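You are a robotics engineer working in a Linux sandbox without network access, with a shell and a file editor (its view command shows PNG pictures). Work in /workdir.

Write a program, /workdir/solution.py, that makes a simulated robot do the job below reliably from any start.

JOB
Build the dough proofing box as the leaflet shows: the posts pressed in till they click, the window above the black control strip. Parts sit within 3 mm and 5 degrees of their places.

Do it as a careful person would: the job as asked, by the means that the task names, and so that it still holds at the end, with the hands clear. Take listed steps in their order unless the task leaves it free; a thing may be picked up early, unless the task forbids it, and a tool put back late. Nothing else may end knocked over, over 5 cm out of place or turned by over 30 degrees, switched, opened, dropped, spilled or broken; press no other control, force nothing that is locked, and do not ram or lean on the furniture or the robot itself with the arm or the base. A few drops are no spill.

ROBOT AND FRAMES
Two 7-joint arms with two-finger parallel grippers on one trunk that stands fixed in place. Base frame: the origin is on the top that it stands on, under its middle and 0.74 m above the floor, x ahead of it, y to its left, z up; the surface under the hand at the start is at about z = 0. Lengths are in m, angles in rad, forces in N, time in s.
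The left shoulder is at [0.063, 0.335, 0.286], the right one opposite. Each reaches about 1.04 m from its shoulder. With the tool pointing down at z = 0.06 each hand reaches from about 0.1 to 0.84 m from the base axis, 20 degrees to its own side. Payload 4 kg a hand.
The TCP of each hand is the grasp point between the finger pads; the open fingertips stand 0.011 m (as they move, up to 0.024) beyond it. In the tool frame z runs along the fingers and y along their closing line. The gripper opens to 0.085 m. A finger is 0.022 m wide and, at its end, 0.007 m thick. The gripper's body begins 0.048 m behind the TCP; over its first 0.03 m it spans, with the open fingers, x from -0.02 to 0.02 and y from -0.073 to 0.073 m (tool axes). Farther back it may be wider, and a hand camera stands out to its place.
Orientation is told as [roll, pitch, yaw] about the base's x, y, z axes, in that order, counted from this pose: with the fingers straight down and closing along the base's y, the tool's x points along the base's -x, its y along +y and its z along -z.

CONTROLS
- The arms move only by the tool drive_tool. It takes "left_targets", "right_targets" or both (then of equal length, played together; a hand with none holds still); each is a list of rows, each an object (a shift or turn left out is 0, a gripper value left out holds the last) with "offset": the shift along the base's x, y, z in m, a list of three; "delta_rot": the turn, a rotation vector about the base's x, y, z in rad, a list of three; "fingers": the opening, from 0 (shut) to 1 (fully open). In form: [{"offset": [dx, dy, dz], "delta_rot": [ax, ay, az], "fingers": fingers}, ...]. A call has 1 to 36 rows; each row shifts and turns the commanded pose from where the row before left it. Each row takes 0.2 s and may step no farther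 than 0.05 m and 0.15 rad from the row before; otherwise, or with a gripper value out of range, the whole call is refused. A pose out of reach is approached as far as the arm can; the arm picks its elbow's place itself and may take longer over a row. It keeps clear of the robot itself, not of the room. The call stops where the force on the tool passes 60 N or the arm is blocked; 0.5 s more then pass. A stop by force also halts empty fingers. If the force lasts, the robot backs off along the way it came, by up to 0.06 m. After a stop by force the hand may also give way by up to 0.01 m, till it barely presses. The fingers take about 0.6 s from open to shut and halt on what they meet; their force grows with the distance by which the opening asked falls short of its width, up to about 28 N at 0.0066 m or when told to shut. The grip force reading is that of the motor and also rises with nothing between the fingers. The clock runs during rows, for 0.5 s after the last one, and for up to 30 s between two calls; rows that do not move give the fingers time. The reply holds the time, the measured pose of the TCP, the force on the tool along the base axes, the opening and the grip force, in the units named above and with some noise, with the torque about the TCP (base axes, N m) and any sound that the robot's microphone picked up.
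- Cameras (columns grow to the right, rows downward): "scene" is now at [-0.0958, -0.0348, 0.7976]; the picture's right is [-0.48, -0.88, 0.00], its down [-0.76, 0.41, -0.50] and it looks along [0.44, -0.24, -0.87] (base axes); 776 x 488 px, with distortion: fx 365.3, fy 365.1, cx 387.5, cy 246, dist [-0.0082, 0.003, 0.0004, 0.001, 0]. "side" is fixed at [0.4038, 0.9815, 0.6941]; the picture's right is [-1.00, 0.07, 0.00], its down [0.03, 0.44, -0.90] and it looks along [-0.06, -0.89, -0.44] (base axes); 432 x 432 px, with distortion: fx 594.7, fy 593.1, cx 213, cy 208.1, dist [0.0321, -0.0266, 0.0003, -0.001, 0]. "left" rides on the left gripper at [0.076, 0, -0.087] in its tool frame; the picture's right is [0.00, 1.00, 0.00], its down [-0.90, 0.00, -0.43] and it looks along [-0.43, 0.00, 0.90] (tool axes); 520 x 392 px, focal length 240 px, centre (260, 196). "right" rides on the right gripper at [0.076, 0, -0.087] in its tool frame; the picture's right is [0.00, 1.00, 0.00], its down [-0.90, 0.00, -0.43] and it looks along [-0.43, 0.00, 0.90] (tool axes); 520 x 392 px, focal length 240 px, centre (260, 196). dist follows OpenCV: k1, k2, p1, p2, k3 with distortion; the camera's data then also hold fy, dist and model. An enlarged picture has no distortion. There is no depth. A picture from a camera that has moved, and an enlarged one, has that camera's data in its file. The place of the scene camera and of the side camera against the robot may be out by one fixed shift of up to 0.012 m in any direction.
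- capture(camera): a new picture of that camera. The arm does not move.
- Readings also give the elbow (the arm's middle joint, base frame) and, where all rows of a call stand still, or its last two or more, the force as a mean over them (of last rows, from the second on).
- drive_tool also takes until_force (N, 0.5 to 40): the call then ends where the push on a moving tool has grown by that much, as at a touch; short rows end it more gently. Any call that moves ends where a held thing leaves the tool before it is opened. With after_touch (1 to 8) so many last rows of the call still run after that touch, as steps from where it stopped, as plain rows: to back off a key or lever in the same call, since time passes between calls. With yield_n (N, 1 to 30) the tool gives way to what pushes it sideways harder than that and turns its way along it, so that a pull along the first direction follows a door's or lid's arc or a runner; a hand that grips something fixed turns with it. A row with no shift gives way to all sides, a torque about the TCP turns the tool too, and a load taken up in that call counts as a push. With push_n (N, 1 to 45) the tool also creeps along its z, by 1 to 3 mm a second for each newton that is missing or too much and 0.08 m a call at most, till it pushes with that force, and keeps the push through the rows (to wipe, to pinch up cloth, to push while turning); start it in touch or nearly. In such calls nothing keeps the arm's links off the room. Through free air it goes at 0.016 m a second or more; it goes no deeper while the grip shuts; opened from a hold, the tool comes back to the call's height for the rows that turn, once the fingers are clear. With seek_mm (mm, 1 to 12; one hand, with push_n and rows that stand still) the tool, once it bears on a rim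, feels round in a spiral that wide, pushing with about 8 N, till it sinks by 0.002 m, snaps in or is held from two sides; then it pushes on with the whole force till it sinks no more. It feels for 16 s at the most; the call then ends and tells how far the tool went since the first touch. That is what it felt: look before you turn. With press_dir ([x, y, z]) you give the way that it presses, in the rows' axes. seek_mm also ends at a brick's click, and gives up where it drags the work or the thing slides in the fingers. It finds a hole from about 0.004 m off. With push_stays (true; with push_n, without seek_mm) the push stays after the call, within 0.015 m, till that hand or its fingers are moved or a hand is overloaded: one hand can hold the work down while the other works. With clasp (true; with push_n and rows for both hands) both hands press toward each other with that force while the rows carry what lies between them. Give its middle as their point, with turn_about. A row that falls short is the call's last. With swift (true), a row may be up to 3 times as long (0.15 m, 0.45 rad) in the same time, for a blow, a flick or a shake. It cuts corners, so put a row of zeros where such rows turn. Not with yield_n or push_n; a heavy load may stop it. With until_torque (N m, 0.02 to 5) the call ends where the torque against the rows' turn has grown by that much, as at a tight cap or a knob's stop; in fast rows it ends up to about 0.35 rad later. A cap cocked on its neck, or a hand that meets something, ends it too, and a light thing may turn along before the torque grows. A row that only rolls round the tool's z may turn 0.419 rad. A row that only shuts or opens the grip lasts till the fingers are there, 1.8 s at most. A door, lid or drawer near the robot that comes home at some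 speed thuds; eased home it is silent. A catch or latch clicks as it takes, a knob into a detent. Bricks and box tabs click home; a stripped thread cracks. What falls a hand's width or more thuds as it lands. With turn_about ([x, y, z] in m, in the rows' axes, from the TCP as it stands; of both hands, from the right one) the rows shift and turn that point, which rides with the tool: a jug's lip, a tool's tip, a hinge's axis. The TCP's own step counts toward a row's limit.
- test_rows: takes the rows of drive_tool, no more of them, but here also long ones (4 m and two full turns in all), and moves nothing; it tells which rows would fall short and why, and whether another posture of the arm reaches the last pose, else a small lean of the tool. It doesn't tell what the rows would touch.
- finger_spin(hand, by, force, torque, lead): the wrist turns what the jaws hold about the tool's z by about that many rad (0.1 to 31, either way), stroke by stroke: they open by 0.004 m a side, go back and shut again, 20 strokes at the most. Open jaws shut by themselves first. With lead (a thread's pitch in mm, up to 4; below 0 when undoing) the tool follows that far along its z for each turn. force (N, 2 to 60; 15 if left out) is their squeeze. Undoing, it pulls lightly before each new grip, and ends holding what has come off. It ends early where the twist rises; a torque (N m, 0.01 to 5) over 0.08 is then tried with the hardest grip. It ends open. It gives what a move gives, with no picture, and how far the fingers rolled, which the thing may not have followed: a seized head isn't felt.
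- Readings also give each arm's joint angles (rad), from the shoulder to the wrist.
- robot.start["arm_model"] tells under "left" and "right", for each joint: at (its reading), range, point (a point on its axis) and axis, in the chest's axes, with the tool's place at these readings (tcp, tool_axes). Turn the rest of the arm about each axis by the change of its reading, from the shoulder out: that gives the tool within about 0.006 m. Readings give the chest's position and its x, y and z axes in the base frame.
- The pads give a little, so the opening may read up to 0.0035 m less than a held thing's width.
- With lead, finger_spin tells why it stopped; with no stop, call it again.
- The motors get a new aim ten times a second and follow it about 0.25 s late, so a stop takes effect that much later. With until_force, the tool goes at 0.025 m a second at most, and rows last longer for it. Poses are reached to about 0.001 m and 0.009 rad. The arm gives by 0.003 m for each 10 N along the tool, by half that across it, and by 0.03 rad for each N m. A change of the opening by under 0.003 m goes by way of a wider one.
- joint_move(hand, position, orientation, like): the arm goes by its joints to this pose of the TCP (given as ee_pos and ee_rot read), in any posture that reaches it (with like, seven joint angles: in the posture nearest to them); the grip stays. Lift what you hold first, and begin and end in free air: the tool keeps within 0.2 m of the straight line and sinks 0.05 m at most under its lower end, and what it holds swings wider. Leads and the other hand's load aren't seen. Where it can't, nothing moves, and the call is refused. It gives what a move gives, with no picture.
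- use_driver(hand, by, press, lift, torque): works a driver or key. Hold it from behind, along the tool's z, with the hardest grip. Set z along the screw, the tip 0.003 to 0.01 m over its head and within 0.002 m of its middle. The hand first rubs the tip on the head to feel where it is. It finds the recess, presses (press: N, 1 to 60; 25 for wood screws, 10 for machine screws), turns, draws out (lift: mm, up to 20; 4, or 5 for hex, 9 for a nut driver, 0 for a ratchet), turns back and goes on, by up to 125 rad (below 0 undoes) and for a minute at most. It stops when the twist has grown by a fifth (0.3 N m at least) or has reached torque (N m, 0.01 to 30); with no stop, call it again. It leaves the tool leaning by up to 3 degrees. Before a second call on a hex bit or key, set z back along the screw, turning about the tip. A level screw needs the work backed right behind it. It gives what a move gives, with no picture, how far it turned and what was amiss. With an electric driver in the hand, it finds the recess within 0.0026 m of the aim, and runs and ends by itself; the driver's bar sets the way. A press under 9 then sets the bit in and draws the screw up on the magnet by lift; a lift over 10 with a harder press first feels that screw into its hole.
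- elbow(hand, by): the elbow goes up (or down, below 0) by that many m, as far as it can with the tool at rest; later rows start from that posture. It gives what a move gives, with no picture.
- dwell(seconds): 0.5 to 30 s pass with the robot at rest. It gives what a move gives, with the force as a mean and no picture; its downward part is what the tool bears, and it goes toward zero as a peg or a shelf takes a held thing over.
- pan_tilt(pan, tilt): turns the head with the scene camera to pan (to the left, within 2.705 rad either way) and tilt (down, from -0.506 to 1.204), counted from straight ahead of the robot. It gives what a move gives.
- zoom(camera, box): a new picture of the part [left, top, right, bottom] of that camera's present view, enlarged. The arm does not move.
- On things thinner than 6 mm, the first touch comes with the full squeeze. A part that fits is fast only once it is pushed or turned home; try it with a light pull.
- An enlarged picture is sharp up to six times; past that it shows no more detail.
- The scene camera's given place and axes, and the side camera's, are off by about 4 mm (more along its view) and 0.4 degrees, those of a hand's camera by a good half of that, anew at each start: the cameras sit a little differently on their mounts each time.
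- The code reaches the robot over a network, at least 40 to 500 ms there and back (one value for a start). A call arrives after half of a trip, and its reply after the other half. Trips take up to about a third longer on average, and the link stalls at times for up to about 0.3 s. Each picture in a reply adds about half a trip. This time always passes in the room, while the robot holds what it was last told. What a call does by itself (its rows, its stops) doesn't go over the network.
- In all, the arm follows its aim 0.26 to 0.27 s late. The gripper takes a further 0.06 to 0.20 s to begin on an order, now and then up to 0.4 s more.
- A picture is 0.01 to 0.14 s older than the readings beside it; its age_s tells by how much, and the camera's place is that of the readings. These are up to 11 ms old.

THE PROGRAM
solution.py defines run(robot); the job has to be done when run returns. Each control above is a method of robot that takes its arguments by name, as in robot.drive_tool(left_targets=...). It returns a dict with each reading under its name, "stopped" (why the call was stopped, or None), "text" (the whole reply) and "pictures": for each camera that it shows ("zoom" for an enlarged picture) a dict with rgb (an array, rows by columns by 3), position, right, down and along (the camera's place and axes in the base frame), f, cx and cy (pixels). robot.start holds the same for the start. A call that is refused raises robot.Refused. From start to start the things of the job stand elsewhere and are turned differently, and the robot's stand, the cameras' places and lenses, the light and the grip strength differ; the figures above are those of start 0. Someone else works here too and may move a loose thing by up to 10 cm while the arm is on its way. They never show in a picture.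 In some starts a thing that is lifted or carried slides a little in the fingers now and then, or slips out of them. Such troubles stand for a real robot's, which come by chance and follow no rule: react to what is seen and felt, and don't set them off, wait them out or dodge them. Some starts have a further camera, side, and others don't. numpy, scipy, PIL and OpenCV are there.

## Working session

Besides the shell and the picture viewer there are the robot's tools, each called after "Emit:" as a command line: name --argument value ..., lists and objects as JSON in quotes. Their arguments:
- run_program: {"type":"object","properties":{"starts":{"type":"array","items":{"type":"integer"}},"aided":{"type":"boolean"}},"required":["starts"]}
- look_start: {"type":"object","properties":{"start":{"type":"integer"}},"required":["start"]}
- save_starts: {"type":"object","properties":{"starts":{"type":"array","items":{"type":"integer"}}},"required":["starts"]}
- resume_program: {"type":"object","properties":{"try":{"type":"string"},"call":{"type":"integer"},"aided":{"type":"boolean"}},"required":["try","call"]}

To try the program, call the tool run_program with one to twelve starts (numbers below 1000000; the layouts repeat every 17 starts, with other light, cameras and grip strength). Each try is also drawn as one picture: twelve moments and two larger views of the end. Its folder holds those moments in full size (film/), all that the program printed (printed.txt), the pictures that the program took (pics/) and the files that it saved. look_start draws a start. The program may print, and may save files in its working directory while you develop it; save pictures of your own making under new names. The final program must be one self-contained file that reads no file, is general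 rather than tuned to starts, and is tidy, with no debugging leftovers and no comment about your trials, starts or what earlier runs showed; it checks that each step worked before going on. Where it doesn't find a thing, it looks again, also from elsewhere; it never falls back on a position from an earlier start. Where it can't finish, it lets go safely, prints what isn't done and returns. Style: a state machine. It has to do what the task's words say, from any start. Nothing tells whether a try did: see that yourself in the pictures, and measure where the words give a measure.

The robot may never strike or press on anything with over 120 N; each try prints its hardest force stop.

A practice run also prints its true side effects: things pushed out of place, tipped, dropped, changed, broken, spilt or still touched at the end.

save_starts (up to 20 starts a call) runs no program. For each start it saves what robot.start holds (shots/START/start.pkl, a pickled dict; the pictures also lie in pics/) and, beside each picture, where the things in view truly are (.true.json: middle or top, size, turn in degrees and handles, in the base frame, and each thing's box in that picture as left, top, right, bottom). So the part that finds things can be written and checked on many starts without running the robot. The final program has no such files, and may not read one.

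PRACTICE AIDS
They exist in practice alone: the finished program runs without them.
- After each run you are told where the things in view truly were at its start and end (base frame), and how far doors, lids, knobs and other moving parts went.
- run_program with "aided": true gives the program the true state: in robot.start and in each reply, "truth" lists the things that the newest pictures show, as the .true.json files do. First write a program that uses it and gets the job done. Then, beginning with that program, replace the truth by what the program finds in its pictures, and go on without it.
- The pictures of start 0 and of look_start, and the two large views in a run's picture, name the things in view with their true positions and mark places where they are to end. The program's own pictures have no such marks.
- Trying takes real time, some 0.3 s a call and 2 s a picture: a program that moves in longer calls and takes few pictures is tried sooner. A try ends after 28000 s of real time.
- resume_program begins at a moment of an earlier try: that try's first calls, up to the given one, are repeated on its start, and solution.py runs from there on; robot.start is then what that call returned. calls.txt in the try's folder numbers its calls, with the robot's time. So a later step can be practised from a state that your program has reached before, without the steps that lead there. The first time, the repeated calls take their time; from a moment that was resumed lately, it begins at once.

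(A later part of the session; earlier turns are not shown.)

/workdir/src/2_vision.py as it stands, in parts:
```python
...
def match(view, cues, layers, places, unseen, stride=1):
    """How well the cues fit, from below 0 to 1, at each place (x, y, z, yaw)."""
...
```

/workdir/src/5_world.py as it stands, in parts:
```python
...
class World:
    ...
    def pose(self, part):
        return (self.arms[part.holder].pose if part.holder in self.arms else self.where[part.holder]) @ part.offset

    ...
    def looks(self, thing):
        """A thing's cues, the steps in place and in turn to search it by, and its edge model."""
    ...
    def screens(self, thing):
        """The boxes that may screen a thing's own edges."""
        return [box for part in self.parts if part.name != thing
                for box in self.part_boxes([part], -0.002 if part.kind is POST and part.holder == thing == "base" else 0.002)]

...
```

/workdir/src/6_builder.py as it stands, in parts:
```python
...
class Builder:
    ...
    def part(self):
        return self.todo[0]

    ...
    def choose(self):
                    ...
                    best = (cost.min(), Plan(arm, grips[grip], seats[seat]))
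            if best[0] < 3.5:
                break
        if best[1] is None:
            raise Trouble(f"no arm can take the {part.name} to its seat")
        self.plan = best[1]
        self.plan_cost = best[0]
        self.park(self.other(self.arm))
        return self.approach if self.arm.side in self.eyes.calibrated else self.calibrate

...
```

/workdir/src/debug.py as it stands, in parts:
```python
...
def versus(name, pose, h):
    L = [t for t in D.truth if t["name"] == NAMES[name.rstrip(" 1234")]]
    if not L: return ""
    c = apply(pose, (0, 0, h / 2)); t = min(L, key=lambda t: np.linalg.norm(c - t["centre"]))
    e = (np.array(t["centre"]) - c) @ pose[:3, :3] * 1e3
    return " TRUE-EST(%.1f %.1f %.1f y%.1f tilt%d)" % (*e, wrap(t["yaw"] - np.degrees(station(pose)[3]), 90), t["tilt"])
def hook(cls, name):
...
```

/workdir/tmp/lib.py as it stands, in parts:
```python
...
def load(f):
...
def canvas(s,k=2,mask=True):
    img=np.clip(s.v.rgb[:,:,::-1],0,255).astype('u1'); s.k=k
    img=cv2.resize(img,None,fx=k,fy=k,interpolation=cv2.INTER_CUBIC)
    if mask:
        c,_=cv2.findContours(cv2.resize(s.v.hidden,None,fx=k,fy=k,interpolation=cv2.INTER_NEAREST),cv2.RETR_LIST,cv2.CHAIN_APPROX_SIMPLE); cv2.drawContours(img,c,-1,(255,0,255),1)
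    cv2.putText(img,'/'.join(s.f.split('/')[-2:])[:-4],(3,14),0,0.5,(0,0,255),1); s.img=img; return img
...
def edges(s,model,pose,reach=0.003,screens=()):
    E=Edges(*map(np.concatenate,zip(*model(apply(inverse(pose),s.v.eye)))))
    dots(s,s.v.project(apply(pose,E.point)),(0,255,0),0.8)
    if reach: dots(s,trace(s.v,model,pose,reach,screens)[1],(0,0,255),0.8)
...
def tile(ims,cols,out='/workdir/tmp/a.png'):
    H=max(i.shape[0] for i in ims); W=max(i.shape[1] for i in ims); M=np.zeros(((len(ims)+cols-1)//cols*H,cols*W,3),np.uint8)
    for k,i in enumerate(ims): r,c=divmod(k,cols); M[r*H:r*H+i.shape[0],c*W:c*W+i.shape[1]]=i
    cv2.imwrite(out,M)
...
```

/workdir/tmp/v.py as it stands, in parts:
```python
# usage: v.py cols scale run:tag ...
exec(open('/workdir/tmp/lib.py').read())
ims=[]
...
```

```bash
cd /workdir && sed -e 's/TRUE-EST/TE/g; s/stopped in row/row/; s/(right hand): the force on the tool changed by as.*much\?//; s/\[(.left_mean force.*//; s/ 0.0000//g' runs/010_start15/log.txt | grep -v "CHOOSE\|RELEASE\|CHECK\|GRIP\|SEAT" | cut -c1-175 | sed -n 18,200p
```

```text
    #19 measure pan 0.88/30 [  3.4  -3.8 -37.7]  TE(0.3 -6.5 0.0 y0.5 tilt0)
    #19 find pan 0.025 0.91 (0.3210 -0.5605 y-134.2 p0.0) TE(-0.3 1.1 0.0 y1.2 tilt0)
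    #19 measure pan 1.00/34 [-0.7  0.9  5.6]  TE(0.3 0.2 0.0 y0.8 tilt0)
    #21 measure pan 1.00/34 [-0.2 -0.2 -1.6]  TE(0.6 0.4 0.0 y0.9 tilt0)
      #23 r (0.3212 -0.5605 0.0273 y46.2 p0.0) F [-0.1, 0.1, -0.7] op 0.0778  
      #27 r (0.3221 -0.5607 0.0264 y45.7 p-0.2) F [-0.2, -0.1, 0.2] op 0.0565  
#28 t=70 real=89 CARRY pan
    #29 hold 1.00/17 [ 0.4 -0.6  7.4  0.   0.8] before  TE(0.4 -0.2 0.3 y1.3 tilt0) after  TE(0.4 -0.2 0.3 y1.3 tilt0)
    #31 measure base 1.00/105 [-0.4 -0.6 -0.7]  TE(0.9 0.3 0.5 y0.9 tilt0)
#31 t=75 real=100 ALIGN pan
    #33 hold 0.78/14 [ 1.2 -2.  53.3  0.   0.5] before  TE(0.4 -0.2 0.4 y1.2 tilt0) after  TE(0.4 -0.2 0.4 y1.2 tilt0)
      #38 r (0.3464 -0.1112 0.0603 y107.0 p-0.1) F [0.0, -0.1, 0.5] op 0.0565 row 10 (right hand): the force on the tool changed by as mu 
    over seat -0.1 []
      #39 r (0.3465 -0.1111 0.0603 y107.0 p-0.1) F [1.0, -0.2, 0.6] op 0.0778  
    #41 measure base 1.00/157 [0.2 0.1 0.6]  TE(0.6 0.2 0.5 y0.9 tilt0)
    placed pan  TE(1.6 -0.1 0.0 y0.9 tilt0)
    plan right grip (0.0000 0.0400 y180.0 p0.0) seat (0.0000 0.0340 y-0.0 p-0.0) cost 0.32
#41 t=88 real=117 APPROACH rack
    #44 measure rack 0.90/208 [ 0.   4.8 -8.3]  TE(9.4 0.3 0.0 y1.2 tilt0)
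    #44 find rack 0.025 0.94 (0.5828 -0.5020 y-177.1 p0.0) TE(-0.2 0.0 0.0 y2.1 tilt0)
    #44 measure rack 1.00/232 [-0.7 -0.3 16.8]  TE(0.5 0.3 0.0 y1.2 tilt0)
    #46 measure rack 1.00/178 [-0.1  0.2 -0.1]  TE(0.6 0.2 0.0 y1.2 tilt0)
      #48 r (0.5841 -0.5027 0.0401 y3.8 p0.3) F [0.7, -0.2, 1.1] op 0.0562  
      #52 r (0.5840 -0.5015 0.0394 y3.9 p0.3) F [-0.7, -0.8, 2.0] op 0.0436  
#53 t=109 real=144 CARRY rack
    #54 hold 0.88/105 [ 0.3 -0.9  5.5 -0.   0.2] before  TE(0.2 -0.2 -0.1 y0.1 tilt0) after  TE(0.4 0.1 0.8 y0.1 tilt0)
    #56 measure base 1.00/58 [-0.3  0.1 -0.1]  TE(0.9 0.0 0.5 y0.9 tilt0)
#56 t=116 real=154 ALIGN rack
    #58 hold 0.86/105 [ 0.9  0.3  9.2 -0.  -0. ] before  TE(0.2 0.3 1.2 y0.9 tilt1) after  TE(0.9 0.3 0.9 y0.9 tilt1)
      #63 r (0.3469 -0.1106 0.0735 y107.1 p0.1) F [-0.5, 0.4, -0.2] op 0.0436 row 10 (right hand): the force on the tool changed by as mu 
    over seat -0.5 []
      #64 r (0.3473 -0.1108 0.0738 y107.4 p-0.5) F [-0.1, 0.2, 2.5] op 0.056  
    #66 measure base 1.00/147 [ 0.4 -0.  -0.1]  TE(0.4 0.0 0.5 y0.9 tilt0)
    placed rack  TE(0.4 0.0 0.0 y0.9 tilt0)
    plan right grip (0.0000 0.1250 y180.0 p0.0) seat (0.0950 0.0700 0.0140 y-90.0 p-0.0) cost 0.06
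#66 t=129 real=170 APPROACH post 1
    #69 measure post stand 1.00/71 [  2.3   5.4 -85. ]  TE(0.9 -1.1 0.0 y0.5 tilt0)
    #71 measure post stand 0.85/55 [ 0.1  0.3 -3.8]  TE(0.8 -1.4 0.0 y0.7 tilt0)
    #71 find post stand 0.025 0.62 (0.4862 0.1687 y-97.5 p0.0) TE(-0.2 -0.3 0.0 y0.5 tilt0)
    #71 measure post stand 0.85/55 [-1.1  1.1 -3.8]  TE(0.8 -1.4 0.0 y0.7 tilt0)
    #71 find post stand 0.15 0.61 (0.4872 0.1677 y-97.3 p0.0) TE(-1.1 -1.4 0.0 y0.3 tilt0)
    #71 measure post stand 0.85/55 [-2.   0.  -8.1]  TE(0.9 -1.4 0.0 y0.7 tilt0)
      #73 r (0.4751 0.0885 0.1330 y82.0 p0.3) F [-0.5, 0.0, 0.2] op 0.0404  
      #77 r (0.4761 0.0883 0.1339 y82.3 p0.1) F [0.7, 0.3, 1.4] op 0.0205  
#78 t=148 real=191 CARRY post 1
    #79 hold 0.95/103 [-1.1 -0.9  1.5 -0.   0.2] before  TE(1.4 0.1 0.3 y-1.3 tilt0) after  TE(0.2 0.2 1.2 y-1.3 tilt0)
    #81 measure base 1.00/54 [-1.1  1.9  0.2]  TE(1.5 -1.9 0.5 y0.9 tilt0)
#81 t=152 real=199 ALIGN post 1
    #83 hold 0.78/84 [-1.1 -0.6 -7.  -0.  -0.1] before  TE(-0.2 0.4 1.2 y-1.2 tilt0) after  TE(-0.8 0.3 1.8 y-1.2 tilt0)
      #88 r (0.4462 -0.1783 0.1552 y17.2 p1.0) F [-1.3, 0.9, -0.1] op 0.02  
      #89 r (0.4450 -0.1790 0.1399 y17.1 p0.4) F [-4.3, 0.5, 5.6] op 0.02  [('heard', 'snap')]
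    over seat -1.5 ['snap']
      #90 r (0.4450 -0.1791 0.1398 y17.1 p0.4) F [0.1, -0.6, 0.2] op 0.0401  
    #92 measure base 0.90/226 [-0.1  0.1 -0.5]  TE(1.6 -2.0 0.5 y0.9 tilt0)
    #92 find base 0.025 0.61 (0.3454 -0.1100 y-72.9 p0.0) TE(1.4 1.3 0.5 y0.9 tilt0)
    #92 measure base 0.90/222 [-0.2  3.3 -0.4]  TE(1.6 -2.0 0.5 y0.9 tilt0)
    #92 find base 0.15 0.62 (0.3544 -0.1070 y-72.7 p0.0) TE(1.6 -8.2 0.5 y0.7 tilt0)
    #92 measure base 0.88/213 [ 0.  -6.2 -4.6]  TE(1.6 -2.0 0.5 y0.9 tilt0)
    placed post 1  TE(0.2 -0.2 0.5 y-0.1 tilt0)
    plan right grip (0.0000 0.1250 y180.0 p0.0) seat (0.0950 -0.0700 0.0140 y-90.0 p-0.0) cost 0.04
#92 t=167 real=223 APPROACH post 2
    #94 measure post stand 0.97/90 [ 0.  -1.2  1.7]  TE(0.8 -0.2 0.0 y0.6 tilt0)
    #96 measure post stand 0.99/81 [ 0.8  0.1 -0.2]  TE(-0.0 -0.3 0.0 y0.6 tilt0)
      #98 r (0.4841 0.1418 0.1311 y82.1 p-0.2) F [-0.8, 1.0, -0.8] op 0.0401  
      #102 r (0.4821 0.1414 0.1329 y82.6 p-0.2) F [-0.3, 0.2, -0.7] op 0.0201  
#103 t=184 real=239 CARRY post 2
    #104 hold 0.89/98 [ 0.4 -0.8  3.7 -0.   0. ] before  TE(-0.3 0.5 0.3 y0.4 tilt0) after  TE(-0.1 0.6 1.1 y0.4 tilt0)
    #106 measure base 0.85/166 [ 2.  -0.2  2.8]  TE(-0.4 -1.8 0.5 y0.8 tilt0)
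    #106 find base 0.025 0.76 (0.3495 -0.1119 y-72.9 p0.0) TE(-1.6 -2.1 0.5 y0.9 tilt0)
    #106 measure base 0.85/168 [-1.2 -0.3  2.7]  TE(-0.4 -1.8 0.5 y0.8 tilt0)
    #106 find base 0.15 0.76 (0.3505 -0.1109 y-72.7 p0.0) TE(-0.9 -3.3 0.5 y0.7 tilt0)
    #106 measure base 0.85/168 [-0.5 -1.6 -1.5]  TE(-0.4 -1.8 0.5 y0.8 tilt0)
#106 t=189 real=247 ALIGN post 2
    #108 hold 0.87/101 [ -1.3 -16.   -5.8  -0.    0.3] before  TE(0.2 0.3 0.8 y0.5 tilt1) after  TE(-0.7 0.6 16.7 y0.5 tilt1)
      #113 r (0.3093 -0.2215 0.1693 y17.3 p-0.1) F [0.1, 0.5, 0.0] op 0.0201  
      #114 r (0.3120 -0.2224 0.1587 y17.3 p-0.1) F [-2.5, -0.5, 20.7] op 0.0201  
    over seat 33.1 []
#115 t=203 real=269 CARRY post 2
    #116 hold 0.91/109 [ 0.7 -0.6 19.5  0.  -0.1] before  TE(-1.0 0.4 16.4 y0.7 tilt0) after  TE(-1.4 0.3 17.0 y0.7 tilt0)
    #118 measure base 0.85/193 [-0.1  0.2 -0.6]  TE(-0.3 -2.0 0.5 y0.8 tilt0)
    #118 find base 0.025 0.76 (0.3498 -0.1118 y-72.8 p0.0) TE(-1.6 -2.4 0.5 y0.8 tilt0)
    #118 measure base 0.86/196 [-1.4 -0.4 -0.7]  TE(-0.3 -2.0 0.5 y0.8 tilt0)
    #118 find base 0.15 0.76 (0.3508 -0.1108 y-72.5 p0.0) TE(-1.0 -3.7 0.5 y0.5 tilt0)
    #118 measure base 0.86/195 [-0.7 -1.7 -4.9]  TE(-0.3 -2.0 0.5 y0.8 tilt0)
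#118 t=205 real=274 ALIGN post 2
    #120 hold 0.86/102 [ -2.4  -1.8 -33.7   0.   -0.1] before  TE(-1.3 0.4 17.5 y0.7 tilt1) after  TE(-1.8 0.3 19.2 y0.7 tilt1)
      #125 r (0.3123 -0.2220 0.1724 y17.3 p0.9) F [-0.6, -0.3, -0.4] op 0.0201  
      #126 r (0.3121 -0.2214 0.1536 y16.9 p1.1) F [-1.0, 0.3, 0.6] op 0.0201  
    over seat -4.3 []
      #127 r (0.3121 -0.2214 0.1536 y16.9 p1.1) F [-0.6, 0.4, -0.4] op 0.0398  
    #129 measure base 0.87/354 [ 0.4 -0.2  0.3]  TE(-0.7 -1.8 0.5 y0.8 tilt0)
    #129 find base 0.025 0.76 (0.3500 -0.1117 y-72.8 p0.0) TE(-1.5 -2.7 0.5 y0.8 tilt0)
    #129 measure base 0.87/354 [-0.9 -0.9  0.3]  TE(-0.7 -1.8 0.5 y0.8 tilt0)
    #129 find base 0.15 0.74 (0.3490 -0.1107 y-72.6 p0.0) TE(-0.3 -2.0 0.5 y0.6 tilt0)
    #129 measure base 0.87/357 [ 0.4 -0.2 -4. ]  TE(-0.7 -1.8 0.5 y0.8 tilt0)
    placed post 2  TE(0.3 0.4 1.5 y0.8 tilt0)
    plan left grip (0.0000 0.1250 y0.0 p0.0) seat (-0.0950 -0.0700 0.0140 y-0.0 p-0.0) cost 2.40
#131 t=229 real=300 CALIBRATE post 3
    #135 find base 0.025 0.87 (0.3519 -0.1121 y-72.8 p0.0) TE(-2.5 -4.4 0.5 y0.8 tilt0)
    #138 find base 0.025 0.83 (0.3489 -0.1151 y-71.4 p0.0) TE(-4.5 -0.5 0.5 y-0.6 tilt0)
    #142 find base 0.025 0.84 (0.3439 -0.1141 y-71.4 p0.0) TE(-2.0 3.9 0.5 y-0.6 tilt0)
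    mount 0.69/804 [0. 0. 0. 0. 0. 0.]  TE(-2.0 3.9 0.5 y-0.6 tilt0)
    plan left grip (0.0000 0.1250 y0.0 p0.0) seat (-0.0950 -0.0700 0.0140 y-0.0 p-0.0) cost 1.70
#142 t=251 real=318 CALIBRATE post 3
    #145 find base 0.025 0.84 (0.3449 -0.1131 y-71.4 p0.0) TE(-1.3 2.6 0.5 y-0.6 tilt0)
    #148 find base 0.025 0.79 (0.3479 -0.1161 y-71.4 p0.0) TE(-5.1 0.8 0.5 y-0.6 tilt0)
    #152 find base 0.025 0.84 (0.3509 -0.1131 y-72.8 p0.0) TE(-3.2 -3.1 0.5 y0.8 tilt0)
    mount 0.66/861 [0. 0. 0. 0. 0. 0.]  TE(-3.2 -3.1 0.5 y0.8 tilt0)
    plan left grip (0.0000 0.1250 y0.0 p0.0) seat (-0.0950 -0.0700 0.0140 y-0.0 p-0.0) cost 1.70
#152 t=266 real=331 CALIBRATE post 3
    #155 find base 0.025 0.84 (0.3519 -0.1141 y-72.8 p0.0) TE(-4.4 -3.8 0.5 y0.8 tilt0)
    #158 find base 0.025 0.82 (0.3489 -0.1151 y-71.4 p0.0) TE(-4.5 -0.5 0.5 y-0.6 tilt0)
    #162 find base 0.025 0.86 (0.3439 -0.1141 y-71.4 p0.0) TE(-2.0 3.9 0.5 y-0.6 tilt0)
    mount 0.73/773 [-1.55  4.49  1.35  3.12  4.03 -9.93]  TE(-1.2 -0.3 0.5 y-0.5 tilt0)
    plan left grip (0.0000 0.1250 y0.0 p0.0) seat (-0.0950 -0.0700 0.0140 y-0.0 p-0.0) cost 0.20
#162 t=280 real=346 APPROACH post 3
    #164 measure post stand 0.89/84 [ 0.9  0.6 25.2]  TE(-0.9 -0.9 0.0 y-0.8 tilt0)
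    #164 find post stand 0.025 0.71 (0.4853 0.1679 y-96.2 p0.0) TE(-1.1 0.6 0.0 y-0.8 tilt0)
    #164 measure post stand 0.89/84 [-0.2  1.5  0.2]  TE(-0.9 -0.9 0.0 y-0.8 tilt0)
    #164 find post stand 0.15 0.71 (0.4863 0.1669 y-96.0 p0.0) TE(-2.0 -0.5 0.0 y-1.0 tilt0)
    #164 measure post stand 0.89/84 [-1.1  0.4 -4. ]  TE(-0.9 -0.9 0.0 y-0.8 tilt0)
    #166 measure post stand 0.99/80 [0.9 0.1 0.4]  TE(-1.8 -1.0 0.0 y-0.8 tilt0)
      #168 l (0.4906 0.1930 0.1328 y-96.1 p0.1) F [-0.6, -0.1, -0.3] op 0.0396  
      #172 l (0.4898 0.1944 0.1330 y-96.1 p-0.3) F [0.5, 0.4, -0.6] op 0.02  
#173 t=297 real=363 CARRY post 3
    #174 hold 0.91/98 [-1.2 -1.  -3.1  0.  -0.3] before  TE(-0.8 -0.6 -0.0 y-0.9 tilt0) after  TE(0.2 -0.4 1.1 y-0.9 tilt0)
    #176 measure base 1.00/95 [-1.2  1.1  1.1]  TE(-0.1 -1.5 0.5 y-0.6 tilt0)
#176 t=303 real=372 ALIGN post 3
    #178 hold 0.92/97 [-0.7 -0.6 -2.6 -0.  -0.3] before  TE(-0.6 -0.1 1.0 y-0.7 tilt0) after  TE(-0.1 0.2 1.5 y-0.7 tilt0)
      #183 l (0.2518 -0.0434 0.1555 y-71.3 p-0.3) F [-0.2, -0.7, -0.6] op 0.02  
      #184 l (0.2519 -0.0434 0.1391 y-71.5 p-0.1) F [-4.3, 2.8, 4.4] op 0.02  [('heard', 'snap')]
    over seat -1.5 ['snap']
      #185 l (0.2518 -0.0434 0.1391 y-71.5 p-0.1) F [-0.3, 0.2, -0.4] op 0.0401  
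    #187 measure base 0.93/243 [ 0.5 -0.   1.2]  TE(-0.6 -1.4 0.5 y-0.7 tilt0)
    placed post 3  TE(-1.7 -0.3 0.5 y-0.7 tilt0)
    plan left grip (0.0000 0.1250 y0.0 p0.0) seat (-0.0950 0.0700 0.0140 y-0.0 p-0.0) cost 0.24
#187 t=319 real=394 APPROACH post 4
    #189 measure post stand 0.99/68 [0.1 0.5 2.4]  TE(-1.9 -1.5 0.0 y-1.0 tilt0)
    #191 measure post stand 0.70/44 [ 0.1 -0.1 -1.3]  TE(-2.0 -1.4 0.0 y-0.9 tilt0)
    #191 find post stand 0.025 0.64 (0.4883 0.1660 y-97.5 p0.0) TE(-2.7 -2.7 0.0 y0.5 tilt0)
    #191 measure post stand 0.70/44 [-0.8 -1.2 23.7]  TE(-2.0 -1.4 0.0 y-0.9 tilt0)
    #191 find post stand 0.15 0.64 (0.4873 0.1650 y-97.2 p0.0) TE(-3.8 -1.8 0.0 y0.2 tilt0)
    #191 measure post stand 0.70/44 [-1.9 -0.3 19.5]  TE(-2.0 -1.4 0.0 y-0.9 tilt0)
      #193 l (0.4964 0.2503 0.1327 y-96.0 p-0.0) F [0.3, -0.5, 0.3] op 0.0401  
      #197 l (0.4963 0.2487 0.1325 y-96.0 p-0.3) F [0.2, 0.6, 1.3] op 0.0203  
#198 t=336 real=411 CARRY post 4
    #199 hold 0.92/97 [-1.7 -1.4 -4.1  0.  -0.2] before  TE(-1.9 -0.5 0.2 y-1.0 tilt0) after  TE(-0.4 -0.3 1.7 y-1.0 tilt0)
    #201 measure base 0.91/207 [ 1.4 -0.2 -1.5]  TE(-2.0 -1.3 0.5 y-0.6 tilt0)
#201 t=341 real=421 ALIGN post 4
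    #203 hold 0.89/98 [ -1.4  -6.5 -21.6   0.   -0.3] before  TE(-0.1 -0.3 2.1 y-0.5 tilt0) after  TE(0.2 0.0 8.6 y-0.5 tilt0)
      #208 l (0.3858 -0.0027 0.1605 y-71.5 p1.1) F [0.5, 0.0, -0.7] op 0.0203  
      #209 l (0.3864 -0.0035 0.1425 y-71.5 p1.1) F [-0.1, -0.2, -0.5] op 0.0203  
    over seat -3.9 []
      #210 l (0.3864 -0.0035 0.1425 y-71.0 p1.1) F [-0.6, 0.1, -0.2] op 0.0398  
    #212 measure base 0.89/365 [-0.3  0.2  0.5]  TE(-1.7 -1.4 0.5 y-0.6 tilt0)
    #212 find base 0.025 0.65 (0.3478 -0.1175 y-72.8 p0.0) TE(-6.4 1.1 0.5 y0.8 tilt0)
    #212 measure base 0.87/291 [-4.6  2.7 27.3]  TE(-1.8 -1.5 0.5 y-0.7 tilt0)
    #212 find base 0.15 0.65 (0.3448 -0.1205 y-75.5 p0.0) TE(-8.6 4.5 0.5 y3.5 tilt0)
    #212 measure base 0.87/306 [-7.   6.  72.1]  TE(-1.7 -1.3 0.5 y-0.7 tilt0)
    placed post 4  TE(-1.6 0.7 1.5 y-0.6 tilt0)
    plan left grip (0.0000 0.1060 y0.0 p0.0) seat (0.0000 0.0700 0.0340 y-0.0 p-0.0) cost 0.06
#212 t=356 real=443 APPROACH back panel
    #214 measure panel stand 1.00/34 [ 4.1 -0.7 23.3]  TE(-3.4 0.4 0.0 y-0.7 tilt0)
    #216 measure panel stand 1.00/31 [-0.1 -0.1  2.6]  TE(-3.3 0.5 0.0 y-0.8 tilt0)
      #218 l (0.3747 0.1929 0.1137 y-57.7 p-0.2) F [0.2, -0.4, -0.2] op 0.032  
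      #222 l (0.3765 0.1916 0.1144 y-58.2 p0.2) F [1.4, -0.1, 0.4] op 0.0039  
#223 t=372 real=460 CARRY back panel
    #224 hold 1.00/36 [ 0.1  2.4 46.5  0.  -0. ] before  TE(-2.8 -0.1 -0.4 y0.2 tilt0) after  TE(-2.8 -0.1 -0.4 y0.2 tilt0)
    #226 measure base 0.81/348 [-0.  -1.3  0.3]  TE(-1.7 -0.2 0.5 y-0.6 tilt0)
    #226 find base 0.025 0.65 (0.3519 -0.1171 y-74.2 p0.0) TE(-7.2 -3.0 0.5 y2.2 tilt0)
    #226 measure base 0.78/288 [-5.5 -2.7 47.9]  TE(-1.7 -0.3 0.5 y-0.5 tilt0)
    #226 find base 0.15 0.65 (0.2189 -0.1541 y1.9 p0.0) TE(129.5 38.8 0.5 y16.1 tilt0)
    #226 measure base 0.18/94 [ -1.6   0.8 -13.6]  TE(130.6 39.8 0.5 y16.9 tilt0)
#226 t=378 real=469 ALIGN back panel
    #228 hold 0.97/35 [ 0.1 -2.  47.   0.  -0. ] before  TE(-1.8 0.0 0.1 y0.3 tilt0) after  TE(-1.8 0.0 0.1 y0.3 tilt0)
      #233 l (0.4139 -0.0913 0.2494 y-71.4 p0.2) F [-1.3, -0.9, -1.2] op 0.0039  
      #234 l (0.4146 -0.0902 0.2150 y-71.4 p0.5) F [-1.0, -0.2, -1.7] op 0.0039  
      #235 l (0.4141 -0.0901 0.1809 y-71.4 p-0.2) F [-0.6, -0.4, -1.5] op 0.0039  
      #236 l (0.4141 -0.0897 0.1470 y-71.2 p0.1) F [-2.0, -0.8, -0.6] op 0.0039  
      #237 l (0.4149 -0.0905 0.1406 y-71.4 p0.3) F [-0.6, -0.1, 1.3] op 0.0039 row 8 (left hand): the force on the tool changed by as much [('heard', 'snap')]
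    over seat 0.2 ['snap']
      #238 l (0.4149 -0.0905 0.1406 y-71.4 p0.3) F [0.6, -0.4, -0.2] op 0.0319  
    #240 measure base 0.83/580 [-0.1  0.4 -2. ]  TE(-1.5 -0.5 0.5 y-0.5 tilt0)
```

View /workdir/runs/010_start15/film.png

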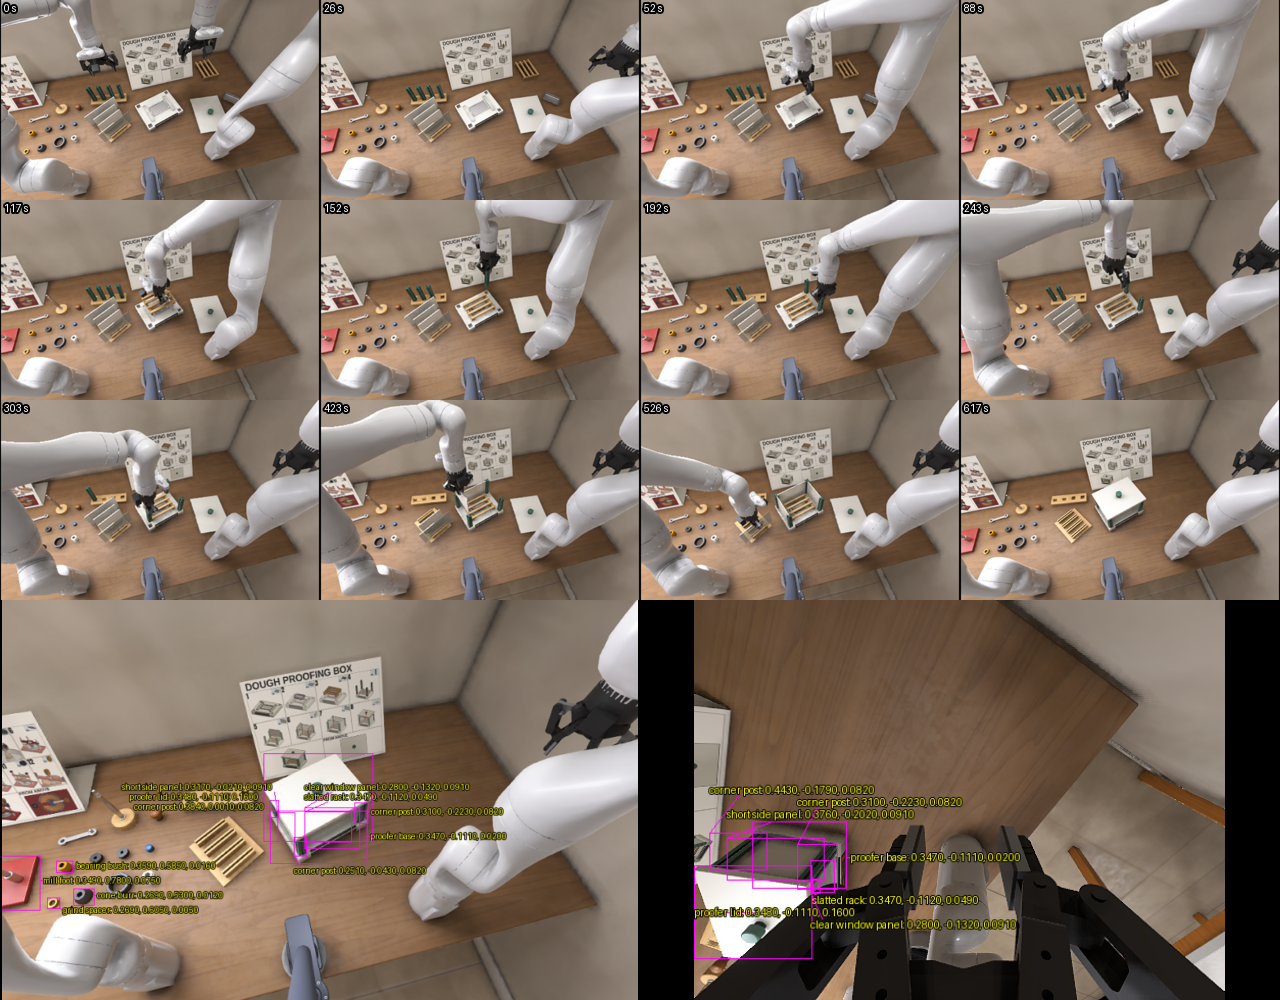

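```bash
cd /workdir && cat > tmp/lg.sh <<'EOF'
#!/bin/bash
# usage: lg.sh run from to [extra grep -v]
sed -e 's/TRUE-EST/TE/g; s/stopped in row [0-9]* (\(left\|right\) hand): //; s/the force on the tool changed by as\( m[uch]*\)\?/TOUCH/; s/\[(.left_mean force.*//; s/ 0.0000//g; s/ real=[0-9]*//; s/ p-\?0.0)/)/g; s/ tilt0//g; s/  */ /g' /workdir/runs/$1/log.txt | awk -v a=$2 -v b=$3 '{ if (match($0,/#[0-9]+/)) n=substr($0,RSTART+1,RLENGTH-1)+0; if (n>=a && n<=b) print }' | grep -v "CHOOSE\|RELEASE\|CHECK\|GRIP\|SEAT${4:+\|$4}" | cut -c1-170
EOF
chmod +x tmp/lg.sh; tmp/lg.sh 010_start15 241 400 "find\|measure base\|ALIGN\|CARRY"; echo; tmp/lg.sh 010_start9 19 60 "CARRY\|ALIGN"
```

```text
 #242 measure panel stand 1.00/45 [-0.6 -1.5 5.4] TE(-2.3 0.7 0.0 y-0.1)
 #244 measure panel stand 1.00/32 [ 0. -0.3 0.6] TE(-2.4 1.0 0.0 y-0.2)
 #246 l (0.3401 0.1695 0.1136 y-57.6 p0.1) F [0.1, 0.1, -1.1] op 0.0319 
 #250 l (0.3389 0.1700 0.1136 y-57.6) F [0.4, -0.3, 0.4] op 0.0041 
 #252 hold 0.94/81 [-1.1 4.2 19.2 0. -0.1] before TE(-2.6 0.2 -0.1 y-0.4) after TE(-2.6 0.2 -0.1 y-0.4)
 #256 hold 0.77/66 [ 0.7 -2.4 -40. -0. -0.6] before TE(-2.3 -0.2 0.2 y0.2) after TE(-2.3 -0.2 0.2 y0.2)
 #261 l (0.3187 -0.0221 0.2545 y18.3 p0.2) F [-0.1, 0.7, 0.6] op 0.0041 TOUCH 
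 over seat 134.8 []
 #263 hold 0.98/86 [ 1.3 0.7 39.1 0. -0.6] before TE(-2.3 -0.2 -0.0 y0.2) after TE(-2.3 -0.2 -0.0 y0.2)
 #267 hold 0.56/47 [ 2.6 1.3 -12.4 -0. -0.6] before TE(-1.8 0.0 0.2 y0.3) after TE(-1.8 0.0 0.2 y0.3)
 #270 l (0.3196 -0.0222 0.2541 y18.3 p0.3) F [-1.2, 0.6, 1.0] op 0.0041 TOUCH 
 over seat 134.5 []
 #272 hold 0.57/48 [ 0.4 -0.3 -80.6 -0. -0.4] before TE(-1.9 -0.0 0.2 y0.1) after TE(-1.9 -0.0 0.2 y0.1)
 #276 hold 0.88/76 [ 1.6 11.6 41.7 0. 0.3] before TE(-3.0 -0.1 0.5 y0.2) after TE(-3.0 -0.1 0.5 y0.2)
 #281 l (0.3191 -0.0210 0.2513 y18.5 p0.2) F [1.6, 2.5, 5.9] op 0.0041 
 #282 l (0.3182 -0.0207 0.2124 y18.5 p-0.3) F [1.5, 2.9, 0.4] op 0.0041 
 #283 l (0.3187 -0.0212 0.1806 y18.7 p-0.2) F [3.8, 7.3, 3.2] op 0.0041 
 #284 l (0.3180 -0.0213 0.1468 y18.6 p-0.2) F [3.0, 7.0, 2.5] op 0.0041 
 #285 l (0.3181 -0.0212 0.1396 y18.4 p-0.1) F [1.6, 0.4, 0.3] op 0.0041 TOUCH 
 over seat 0.0 []
 #286 l (0.3181 -0.0212 0.1395 y18.4 p-0.1) F [-0.4, 0.4, 0.2] op 0.0321 
 placed side panel 1 TE(-0.4 1.1 -0.3 y-0.8)
 plan left grip (0.0000 0.1060 y0.0) seat (0.0950 0.0340 y90.0) cost 0.20
#288 t=467 APPROACH side panel 2
 #290 measure panel stand 1.00/50 [-0.7 -1.1 10.8] TE(-2.2 1.2 0.0 y-0.8)
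 #292 measure panel stand 1.00/40 [-0.2 -0.5 1.5] TE(-2.0 1.7 0.0 y-0.9)
 #294 l (0.3013 0.1482 0.1141 y-56.9) F [1.0, 0.5, 1.0] op 0.0321 
 #298 l (0.3017 0.1467 0.1142 y-57.5 p-0.1) F [0.7, -0.2, 0.0] op 0.004 
 #300 hold 1.00/86 [-0.7 2.6 19.6 0. -0.1] before TE(-2.0 -0.6 -0.7 y0.5) after TE(-2.0 -0.6 -0.7 y0.5)
 #304 hold 0.90/74 [ -3.1 5.9 -27.7 0. -0.3] before TE(-1.9 -0.5 -0.4 y0.1) after TE(-1.9 -0.5 -0.4 y0.1)
 #309 l (0.3758 -0.2023 0.2498 y18.5 p-0.1) F [-0.3, 0.1, -1.3] op 0.004 
 #310 l (0.3769 -0.2017 0.2141 y19.0 p-0.3) F [-0.2, 0.5, -1.4] op 0.004 
 #311 l (0.3771 -0.2014 0.1808 y18.6) F [0.5, 0.1, -0.2] op 0.004 
 #312 l (0.3771 -0.2020 0.1466 y18.6 p-0.2) F [1.6, 0.3, 0.5] op 0.004 
 #313 l (0.3778 -0.2012 0.1404 y18.6 p-0.1) F [0.8, 0.8, 0.9] op 0.004 TOUCH [('heard', 'snap')]
 over seat 0.2 ['snap']
 #314 l (0.3767 -0.2019 0.1402 y19.1 p-0.1) F [0.5, 0.3, 0.2] op 0.032 
 placed side panel 2 TE(-0.6 0.9 -0.3 y-0.7)
 plan left grip (0.0000 0.1060 y0.0) seat (0.0000 -0.0700 0.0340 y-0.0) cost 0.01
#316 t=512 APPROACH window
 #318 measure panel stand 0.68/55 [-0.1 -1.6 3.5] TE(-2.1 1.1 0.0 y-1.1)
 #318 measure panel stand 0.68/55 [ 1.3 -1.3 3.5] TE(-2.1 1.1 0.0 y-1.1)
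 #318 measure panel stand 0.68/55 [-0.1 -1.6 -0.7] TE(-2.1 1.1 0.0 y-1.1)
 #320 measure panel stand 0.65/47 [-0.2 1.2 2. ] TE(-1.9 -0.1 0.0 y-1.2)
 #320 measure panel stand 0.65/47 [ 0.1 -0.2 2.2] TE(-1.9 -0.1 0.0 y-1.2)
 #320 measure panel stand 0.65/47 [ 0.4 -1.5 -1.9] TE(-1.9 -0.1 0.0 y-1.2)
 #322 l (0.2667 0.1242 0.1141 y-56.7 p-0.3) F [-0.5, -1.0, -0.2] op 0.032 
 #326 l (0.2659 0.1244 0.1140 y-56.7 p-0.3) F [1.6, 0.2, 0.0] op 0.0038 
 #328 hold 0.81/29 [ 0.2 6. 4.7 0. -0.6] before TE(-2.9 -0.2 0.1 y-0.4) after TE(-2.9 -0.2 0.1 y-0.4)
 #332 hold 0.86/31 [ 0.1 -5.2 30.1 0. -0.4] before TE(-2.3 0.3 0.8 y0.4) after TE(-2.3 0.3 0.8 y0.4)
 #337 l (0.2803 -0.1352 0.2547 y-69.9) F [0.1, 0.7, 0.5] op 0.0038 TOUCH 
 over seat 135.3 []
 #339 hold 0.78/28 [ 0. -5.9 22.8 0. -0.4] before TE(-2.6 0.5 -0.5 y0.4) after TE(-2.6 0.5 -0.5 y0.4)
 #343 hold 0.89/34 [ -0. -12.1 70.4 0. -0.1] before TE(-2.2 -0.2 -0.1 y-0.1) after TE(-2.2 -0.2 -0.1 y-0.1)
 #348 l (0.2804 -0.1334 0.2486 y-71.4 p-0.5) F [0.5, -0.1, -1.8] op 0.0038 
 #349 l (0.2808 -0.1334 0.2156 y-71.2 p-0.5) F [1.9, -2.9, 0.6] op 0.0038 
 #350 l (0.2808 -0.1332 0.1816 y-71.2 p-0.5) F [1.9, -2.7, 1.3] op 0.0038 
 #351 l (0.2809 -0.1333 0.1457 y-71.2 p-0.4) F [1.9, -4.9, 1.7] op 0.0038 
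 #352 l (0.2810 -0.1332 0.1404 y-71.4 p-0.4) F [-0.6, -2.6, 1.9] op 0.0038 TOUCH 
 over seat 0.4 []
 #353 l (0.2802 -0.1322 0.1402 y-70.9 p0.3) F [-0.4, -0.9, -0.4] op 0.0321 
 placed window TE(-2.2 -0.4 -0.3 y-0.8)
 plan left grip (0.0000 0.0424 y-60.0 p-17.2) seat (0.0000 0.1430 y-0.0) cost 1.55
#355 t=569 APPROACH lid
 #357 measure lid 0.76/94 [-6.6 -2.1 19.4] TE(0.1 1.9 0.0 y-0.4)
 #357 measure lid 0.76/93 [ 0.7 0.9 -10.6] TE(0.1 1.9 0.0 y-0.4)
 #357 measure lid 0.76/93 [0.7 1. 0.2] TE(0.1 1.9 0.0 y-0.4)
 #359 measure lid 0.82/75 [0.5 0.3 0.5] TE(-0.3 1.6 0.0 y-0.5)
 #359 measure lid 0.82/75 [0.5 0.3 0.5] TE(-0.3 1.6 0.0 y-0.5)
 #359 measure lid 0.83/75 [ 0.4 0.3 11.2] TE(-0.3 1.6 0.0 y-0.5)
 #361 l (0.2599 -0.3927 0.0410 y-63.6 p-17.3) F [-0.2, -0.8, 0.5] op 0.0638 
 #365 l (0.2606 -0.3938 0.0432 y-63.7 p-17.0) F [0.2, -0.8, -0.8] op 0.0298 
 #367 hold 1.00/78 [-0.5 0.8 -1.9 1.7 -0.4] before TE(-0.1 1.2 0.2 y-0.4 tilt1) after TE(0.5 0.8 -0.5 y-0.5 tilt1)
 #370 hold 1.00/78 [-0.3 0.3 -0.3 -0.4 1.2] before TE(0.5 1.1 -0.2 y-0.5 tilt1) after TE(-0.4 0.2 -0.4 y-0.5 tilt1)
 #375 l (0.3469 -0.1125 0.1843 y-131.2 p-17.1) F [0.2, 0.6, 4.1] op 0.0298 
 over seat -1.0 []
 #376 l (0.3470 -0.1125 0.1843 y-131.1 p-17.1) F [-0.7, -0.4, 0.0] op 0.0641 
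 placed lid TE(-0.2 0.8 -2.0 y-0.8)
#378 t=604 FINISH 
The proofing box is built.

 #19 find base 0.025 0.66 (0.3780 -0.2408 y-86.9) TE(0.5 4.0 0.5 y-1.1)
 mount 1.00/502 [ 1.78 -1.11 -6.26 -0.9 2.18 -0.36] TE(0.2 -0.1 0.5 y-0.2)
 plan right grip (0.0000 0.0260 y180.0) seat (0.0000 0.0340 y-0.0) cost 0.23
#19 t=51 APPROACH pan
 #21 measure pan 0.62/21 [-3.2 2.5 6.8] TE(0.9 4.1 0.0 y-0.7)
 #21 find pan 0.025 0.78 (0.4106 -0.7090 y174.3) TE(-0.5 1.0 0.0 y-0.3)
 #21 measure pan 1.00/34 [-1.3 0.8 7.4] TE(0.8 0.2 0.0 y-0.7)
 #23 measure pan 1.00/34 [ 0. -0.1 0.1] TE(0.8 0.4 0.0 y-0.7)
 #25 r (0.4128 -0.7103 0.0245 y-5.2 p0.2) F [0.4, 0.4, 0.0] op 0.0781 
 #29 r (0.4118 -0.7095 0.0263 y-5.2 p-0.3) F [0.1, 0.5, -1.2] op 0.0561 
 #31 hold 1.00/18 [-1.8 -1.3 -3.8 -0. 0.6] before TE(0.4 0.3 -0.2 y0.2) after TE(0.4 0.3 -0.2 y0.2)
 #33 measure base 1.00/105 [-0.5 0.1 -0. ] TE(0.7 -0.1 0.5 y-0.2)
 #35 hold 0.80/16 [ 0.4 -7.3 44.9 0. 0.4] before TE(0.9 -0.2 -4.0 y-0.3) after TE(0.9 -0.2 -4.0 y-0.3)
 #40 r (0.3822 -0.2410 0.0640 y92.2 p-0.4) F [0.1, -0.1, 0.6] op 0.0561 TOUCH 
 over seat 23.6 []
 #42 hold 0.85/17 [ 0.9 -7.4 48.9 0. 0.3] before TE(0.8 -0.3 -3.6 y-0.2) after TE(0.8 -0.3 -3.6 y-0.2)
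 #44 measure base 1.00/105 [-0. -0.1 0.1] TE(0.7 -0.0 0.5 y-0.2)
 #46 hold 0.89/16 [-0.6 -8. 28.7 0. 0.3] before TE(0.9 -0.2 -3.4 y-0.2) after TE(0.9 -0.2 -3.4 y-0.2)
 #51 r (0.3816 -0.2407 0.0639 y92.2 p-0.4) F [0.3, 0.1, 0.8] op 0.0561 TOUCH 
 over seat 24.7 []
 #53 hold 0.89/16 [ 0.5 -7.6 42.9 0. 0.3] before TE(0.8 -0.4 -3.7 y-0.2) after TE(0.8 -0.4 -3.7 y-0.2)
 #55 measure base 1.00/105 [ 0. 0.1 -0.2] TE(0.7 -0.1 0.5 y-0.2)
 #57 hold 1.00/20 [ 3.3 -6.9 77.4 0. -0.1] before TE(0.5 -0.2 -3.1 y-0.2) after TE(0.5 -0.2 -3.1 y-0.2)
```

```bash
cd /workdir; tmp/lg.sh 010_start5 18 80 ; echo;  tmp/lg.sh 010_start3 44 72; echo ...; tmp/lg.sh 010_start3 180 200
```

```text
 #19 measure pan 1.00/34 [-0.2 -0.2 -1.8] TE(-0.4 0.1 0.0 y-0.8)
 #21 r (0.3696 -0.5143 0.0252 y102.9 p-0.2) F [0.4, -0.4, -0.8] op 0.078 
 #25 r (0.3689 -0.5129 0.0271 y102.9 p0.1) F [-0.5, 1.0, -0.6] op 0.056 
 #26 r (0.3703 -0.5134 0.0622 y102.9 p0.3) F [-0.4, 1.0, -0.1] op 0.0 the held thing left the tool; the comma 
#26 t=59 LOST pan
#30 t=61 SEARCH pan
 #31 find pan None 0.94 (0.3589 -0.5130 y-79.7) TE(2.8 9.8 0.0 y2.7)
 plan right grip (0.0000 0.0260 y180.0) seat (0.0000 0.0340 y-0.0) cost 0.54
#31 t=61 APPROACH pan
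 #33 measure pan 0.85/29 [ 3. 3.1 51.8] TE(0.1 6.7 0.0 y-0.2)
 #33 find pan 0.025 0.90 (0.3689 -0.5135 y-76.9) TE(0.5 0.0 0.0 y-0.1)
 #33 measure pan 1.00/34 [ 0.3 -0. 8.1] TE(0.2 0.0 0.0 y-0.6)
 #35 measure pan 1.00/34 [-0.1 -0. -1.6] TE(0.3 0.1 0.0 y-0.5)
 #37 r (0.3685 -0.5131 0.0256 y103.2 p-0.1) F [0.4, 0.9, -0.6] op 0.0779 
 #41 r (0.3695 -0.5137 0.0269 y103.2 p0.1) F [-0.2, 0.5, 0.1] op 0.0559 
#42 t=78 CARRY pan
 #43 hold 0.83/15 [ -1.3 0.4 -22.3 0. 0.2] before TE(0.4 0.2 -0.3 y-0.2) after TE(0.4 0.2 -0.3 y-0.2)
 #44 r (0.3944 -0.0682 0.1244 y67.8 p-0.1) F [-0.8, 1.6, -0.9] op 0.0 the held thing left the tool; the comm 
#44 t=82 LOST pan
#48 t=84 SEARCH pan
 #49 find pan None 0.44 NO
 #51 find pan None 0.41 NO
 #53 find pan None 0.43 NO
 #56 find pan None 0.40 NO
 #59 find pan None 0.42 NO
 #62 find pan None 0.40 NO
 #66 find pan None 0.36 NO
 #68 find pan None 0.47 NO
 #71 find pan None 0.43 NO
Trouble: can't find: pan
#71 t=142 GIVE_UP pan
Not done: pan, rack, post 1, post 2, post 3, post 4, back panel, side panel 1, side panel 2, window, lid

 #45 hold 1.00/18 [ -5.3 -3.7 -13.1 0. -0.7] before TE(-1.0 -0.3 -0.3 y-0.2) after TE(-1.0 -0.3 -0.3 y-0.2)
 #50 r (0.3140 0.0247 0.0607 y9.1 p-0.2) F [-0.1, 0.5, 1.1] op 0.056 TOUCH 
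 over seat 0.4 []
 #51 r (0.3131 0.0247 0.0603 y9.1 p-0.2) F [0.6, 0.1, 0.2] op 0.0779 
 #53 measure base 1.00/158 [ 0. 0.1 -0.3] TE(0.2 -0.2 0.5 y-0.9)
 placed pan TE(0.2 -0.2 0.0 y0.1)
 plan right grip (0.0000 0.0400 y0.0) seat (0.0000 0.0340 y-0.0) cost 0.56
#53 t=108 APPROACH rack
 #56 measure rack 1.00/232 [ 2.8 -3.4 16.2] TE(0.5 0.2 0.0 y-0.4)
 #58 measure rack 1.00/179 [ 0.1 -0. 0.3] TE(0.4 0.2 0.0 y-0.4)
 #60 r (0.5671 -0.3469 0.0412 y-8.4 p0.3) F [-0.3, 0.3, 0.3] op 0.0561 
 #64 r (0.5679 -0.3480 0.0392 y-8.5 p-0.1) F [-0.3, -0.3, 0.8] op 0.0435 
#65 t=129 CARRY rack
 #66 hold 0.93/114 [ 0.1 -0.4 -5.8 0. -0.2] before TE(0.3 0.3 0.9 y-0.5) after TE(0.1 0.5 1.3 y-0.5)
 #68 measure base 1.00/57 [ 0.1 -0.1 -0.2] TE(0.1 -0.2 0.5 y-0.9)
#68 t=137 ALIGN rack
 #70 hold 1.00/123 [-0.3 -0.4 -6.5 0. -0.2] before TE(0.0 -0.1 1.1 y-0.2) after TE(0.1 0.1 1.4 y-0.2)
...
 #183 measure post stand 1.00/90 [-1.8 0.9 -0.1] TE(1.9 -2.3 0.0 y-1.3)
 #185 measure post stand 1.00/90 [-0.2 0.2 -1.1] TE(2.1 -2.5 0.0 y-1.2)
 #187 l (0.4909 0.3891 0.1325 y89.3 p0.1) F [-0.1, -0.5, 0.2] op 0.0399 
 #191 l (0.4914 0.3896 0.1331 y89.0 p-0.2) F [-0.4, -0.2, -0.5] op 0.0201 
#192 t=349 CARRY post 4
 #193 hold 0.89/93 [-2.7 -0.5 -0.3 -0. -0.6] before TE(2.8 -0.5 -0.3 y-1.0) after TE(0.1 -1.1 0.2 y-1.0)
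 #195 measure base 0.55/124 [ 0.3 -0.2 0.3] TE(1.2 1.8 0.5 y-1.6)
 #195 find base 0.025 0.50 NO
 #195 find base 0.15 0.49 NO
Trouble: lost the base
#195 t=355 GIVE_UP post 4
Not done: post 4, back panel, side panel 1, side panel 2, window, lid
```

```bash
cd /workdir && cat > tmp/t.py <<'EOF'
exec(open('/workdir/tmp/lib.py').read())
ims=[]
for a in ('069','071','079','081','108','109','135','189','203'):
    s=load('010_start15:'+a); canvas(s,1.25 if 'scene' not in s.f else 0.84)
    if s.d['state']=='approach': edges(s,s.w.looks('post stand')[3],s.w.where['post stand'],0.003,s.w.screens('post stand'))
    elif a in('081','135'): edges(s,s.w.looks('base')[3],s.w.where['base'],0.003,s.w.screens('base'))
    else: edges(s,s.part.kind.edges,s.w.pose(s.part),0.005)
    ims.append(s.img)
tile(ims,3)
EOF
python3 tmp/t.py
```

```text
(no output)
```

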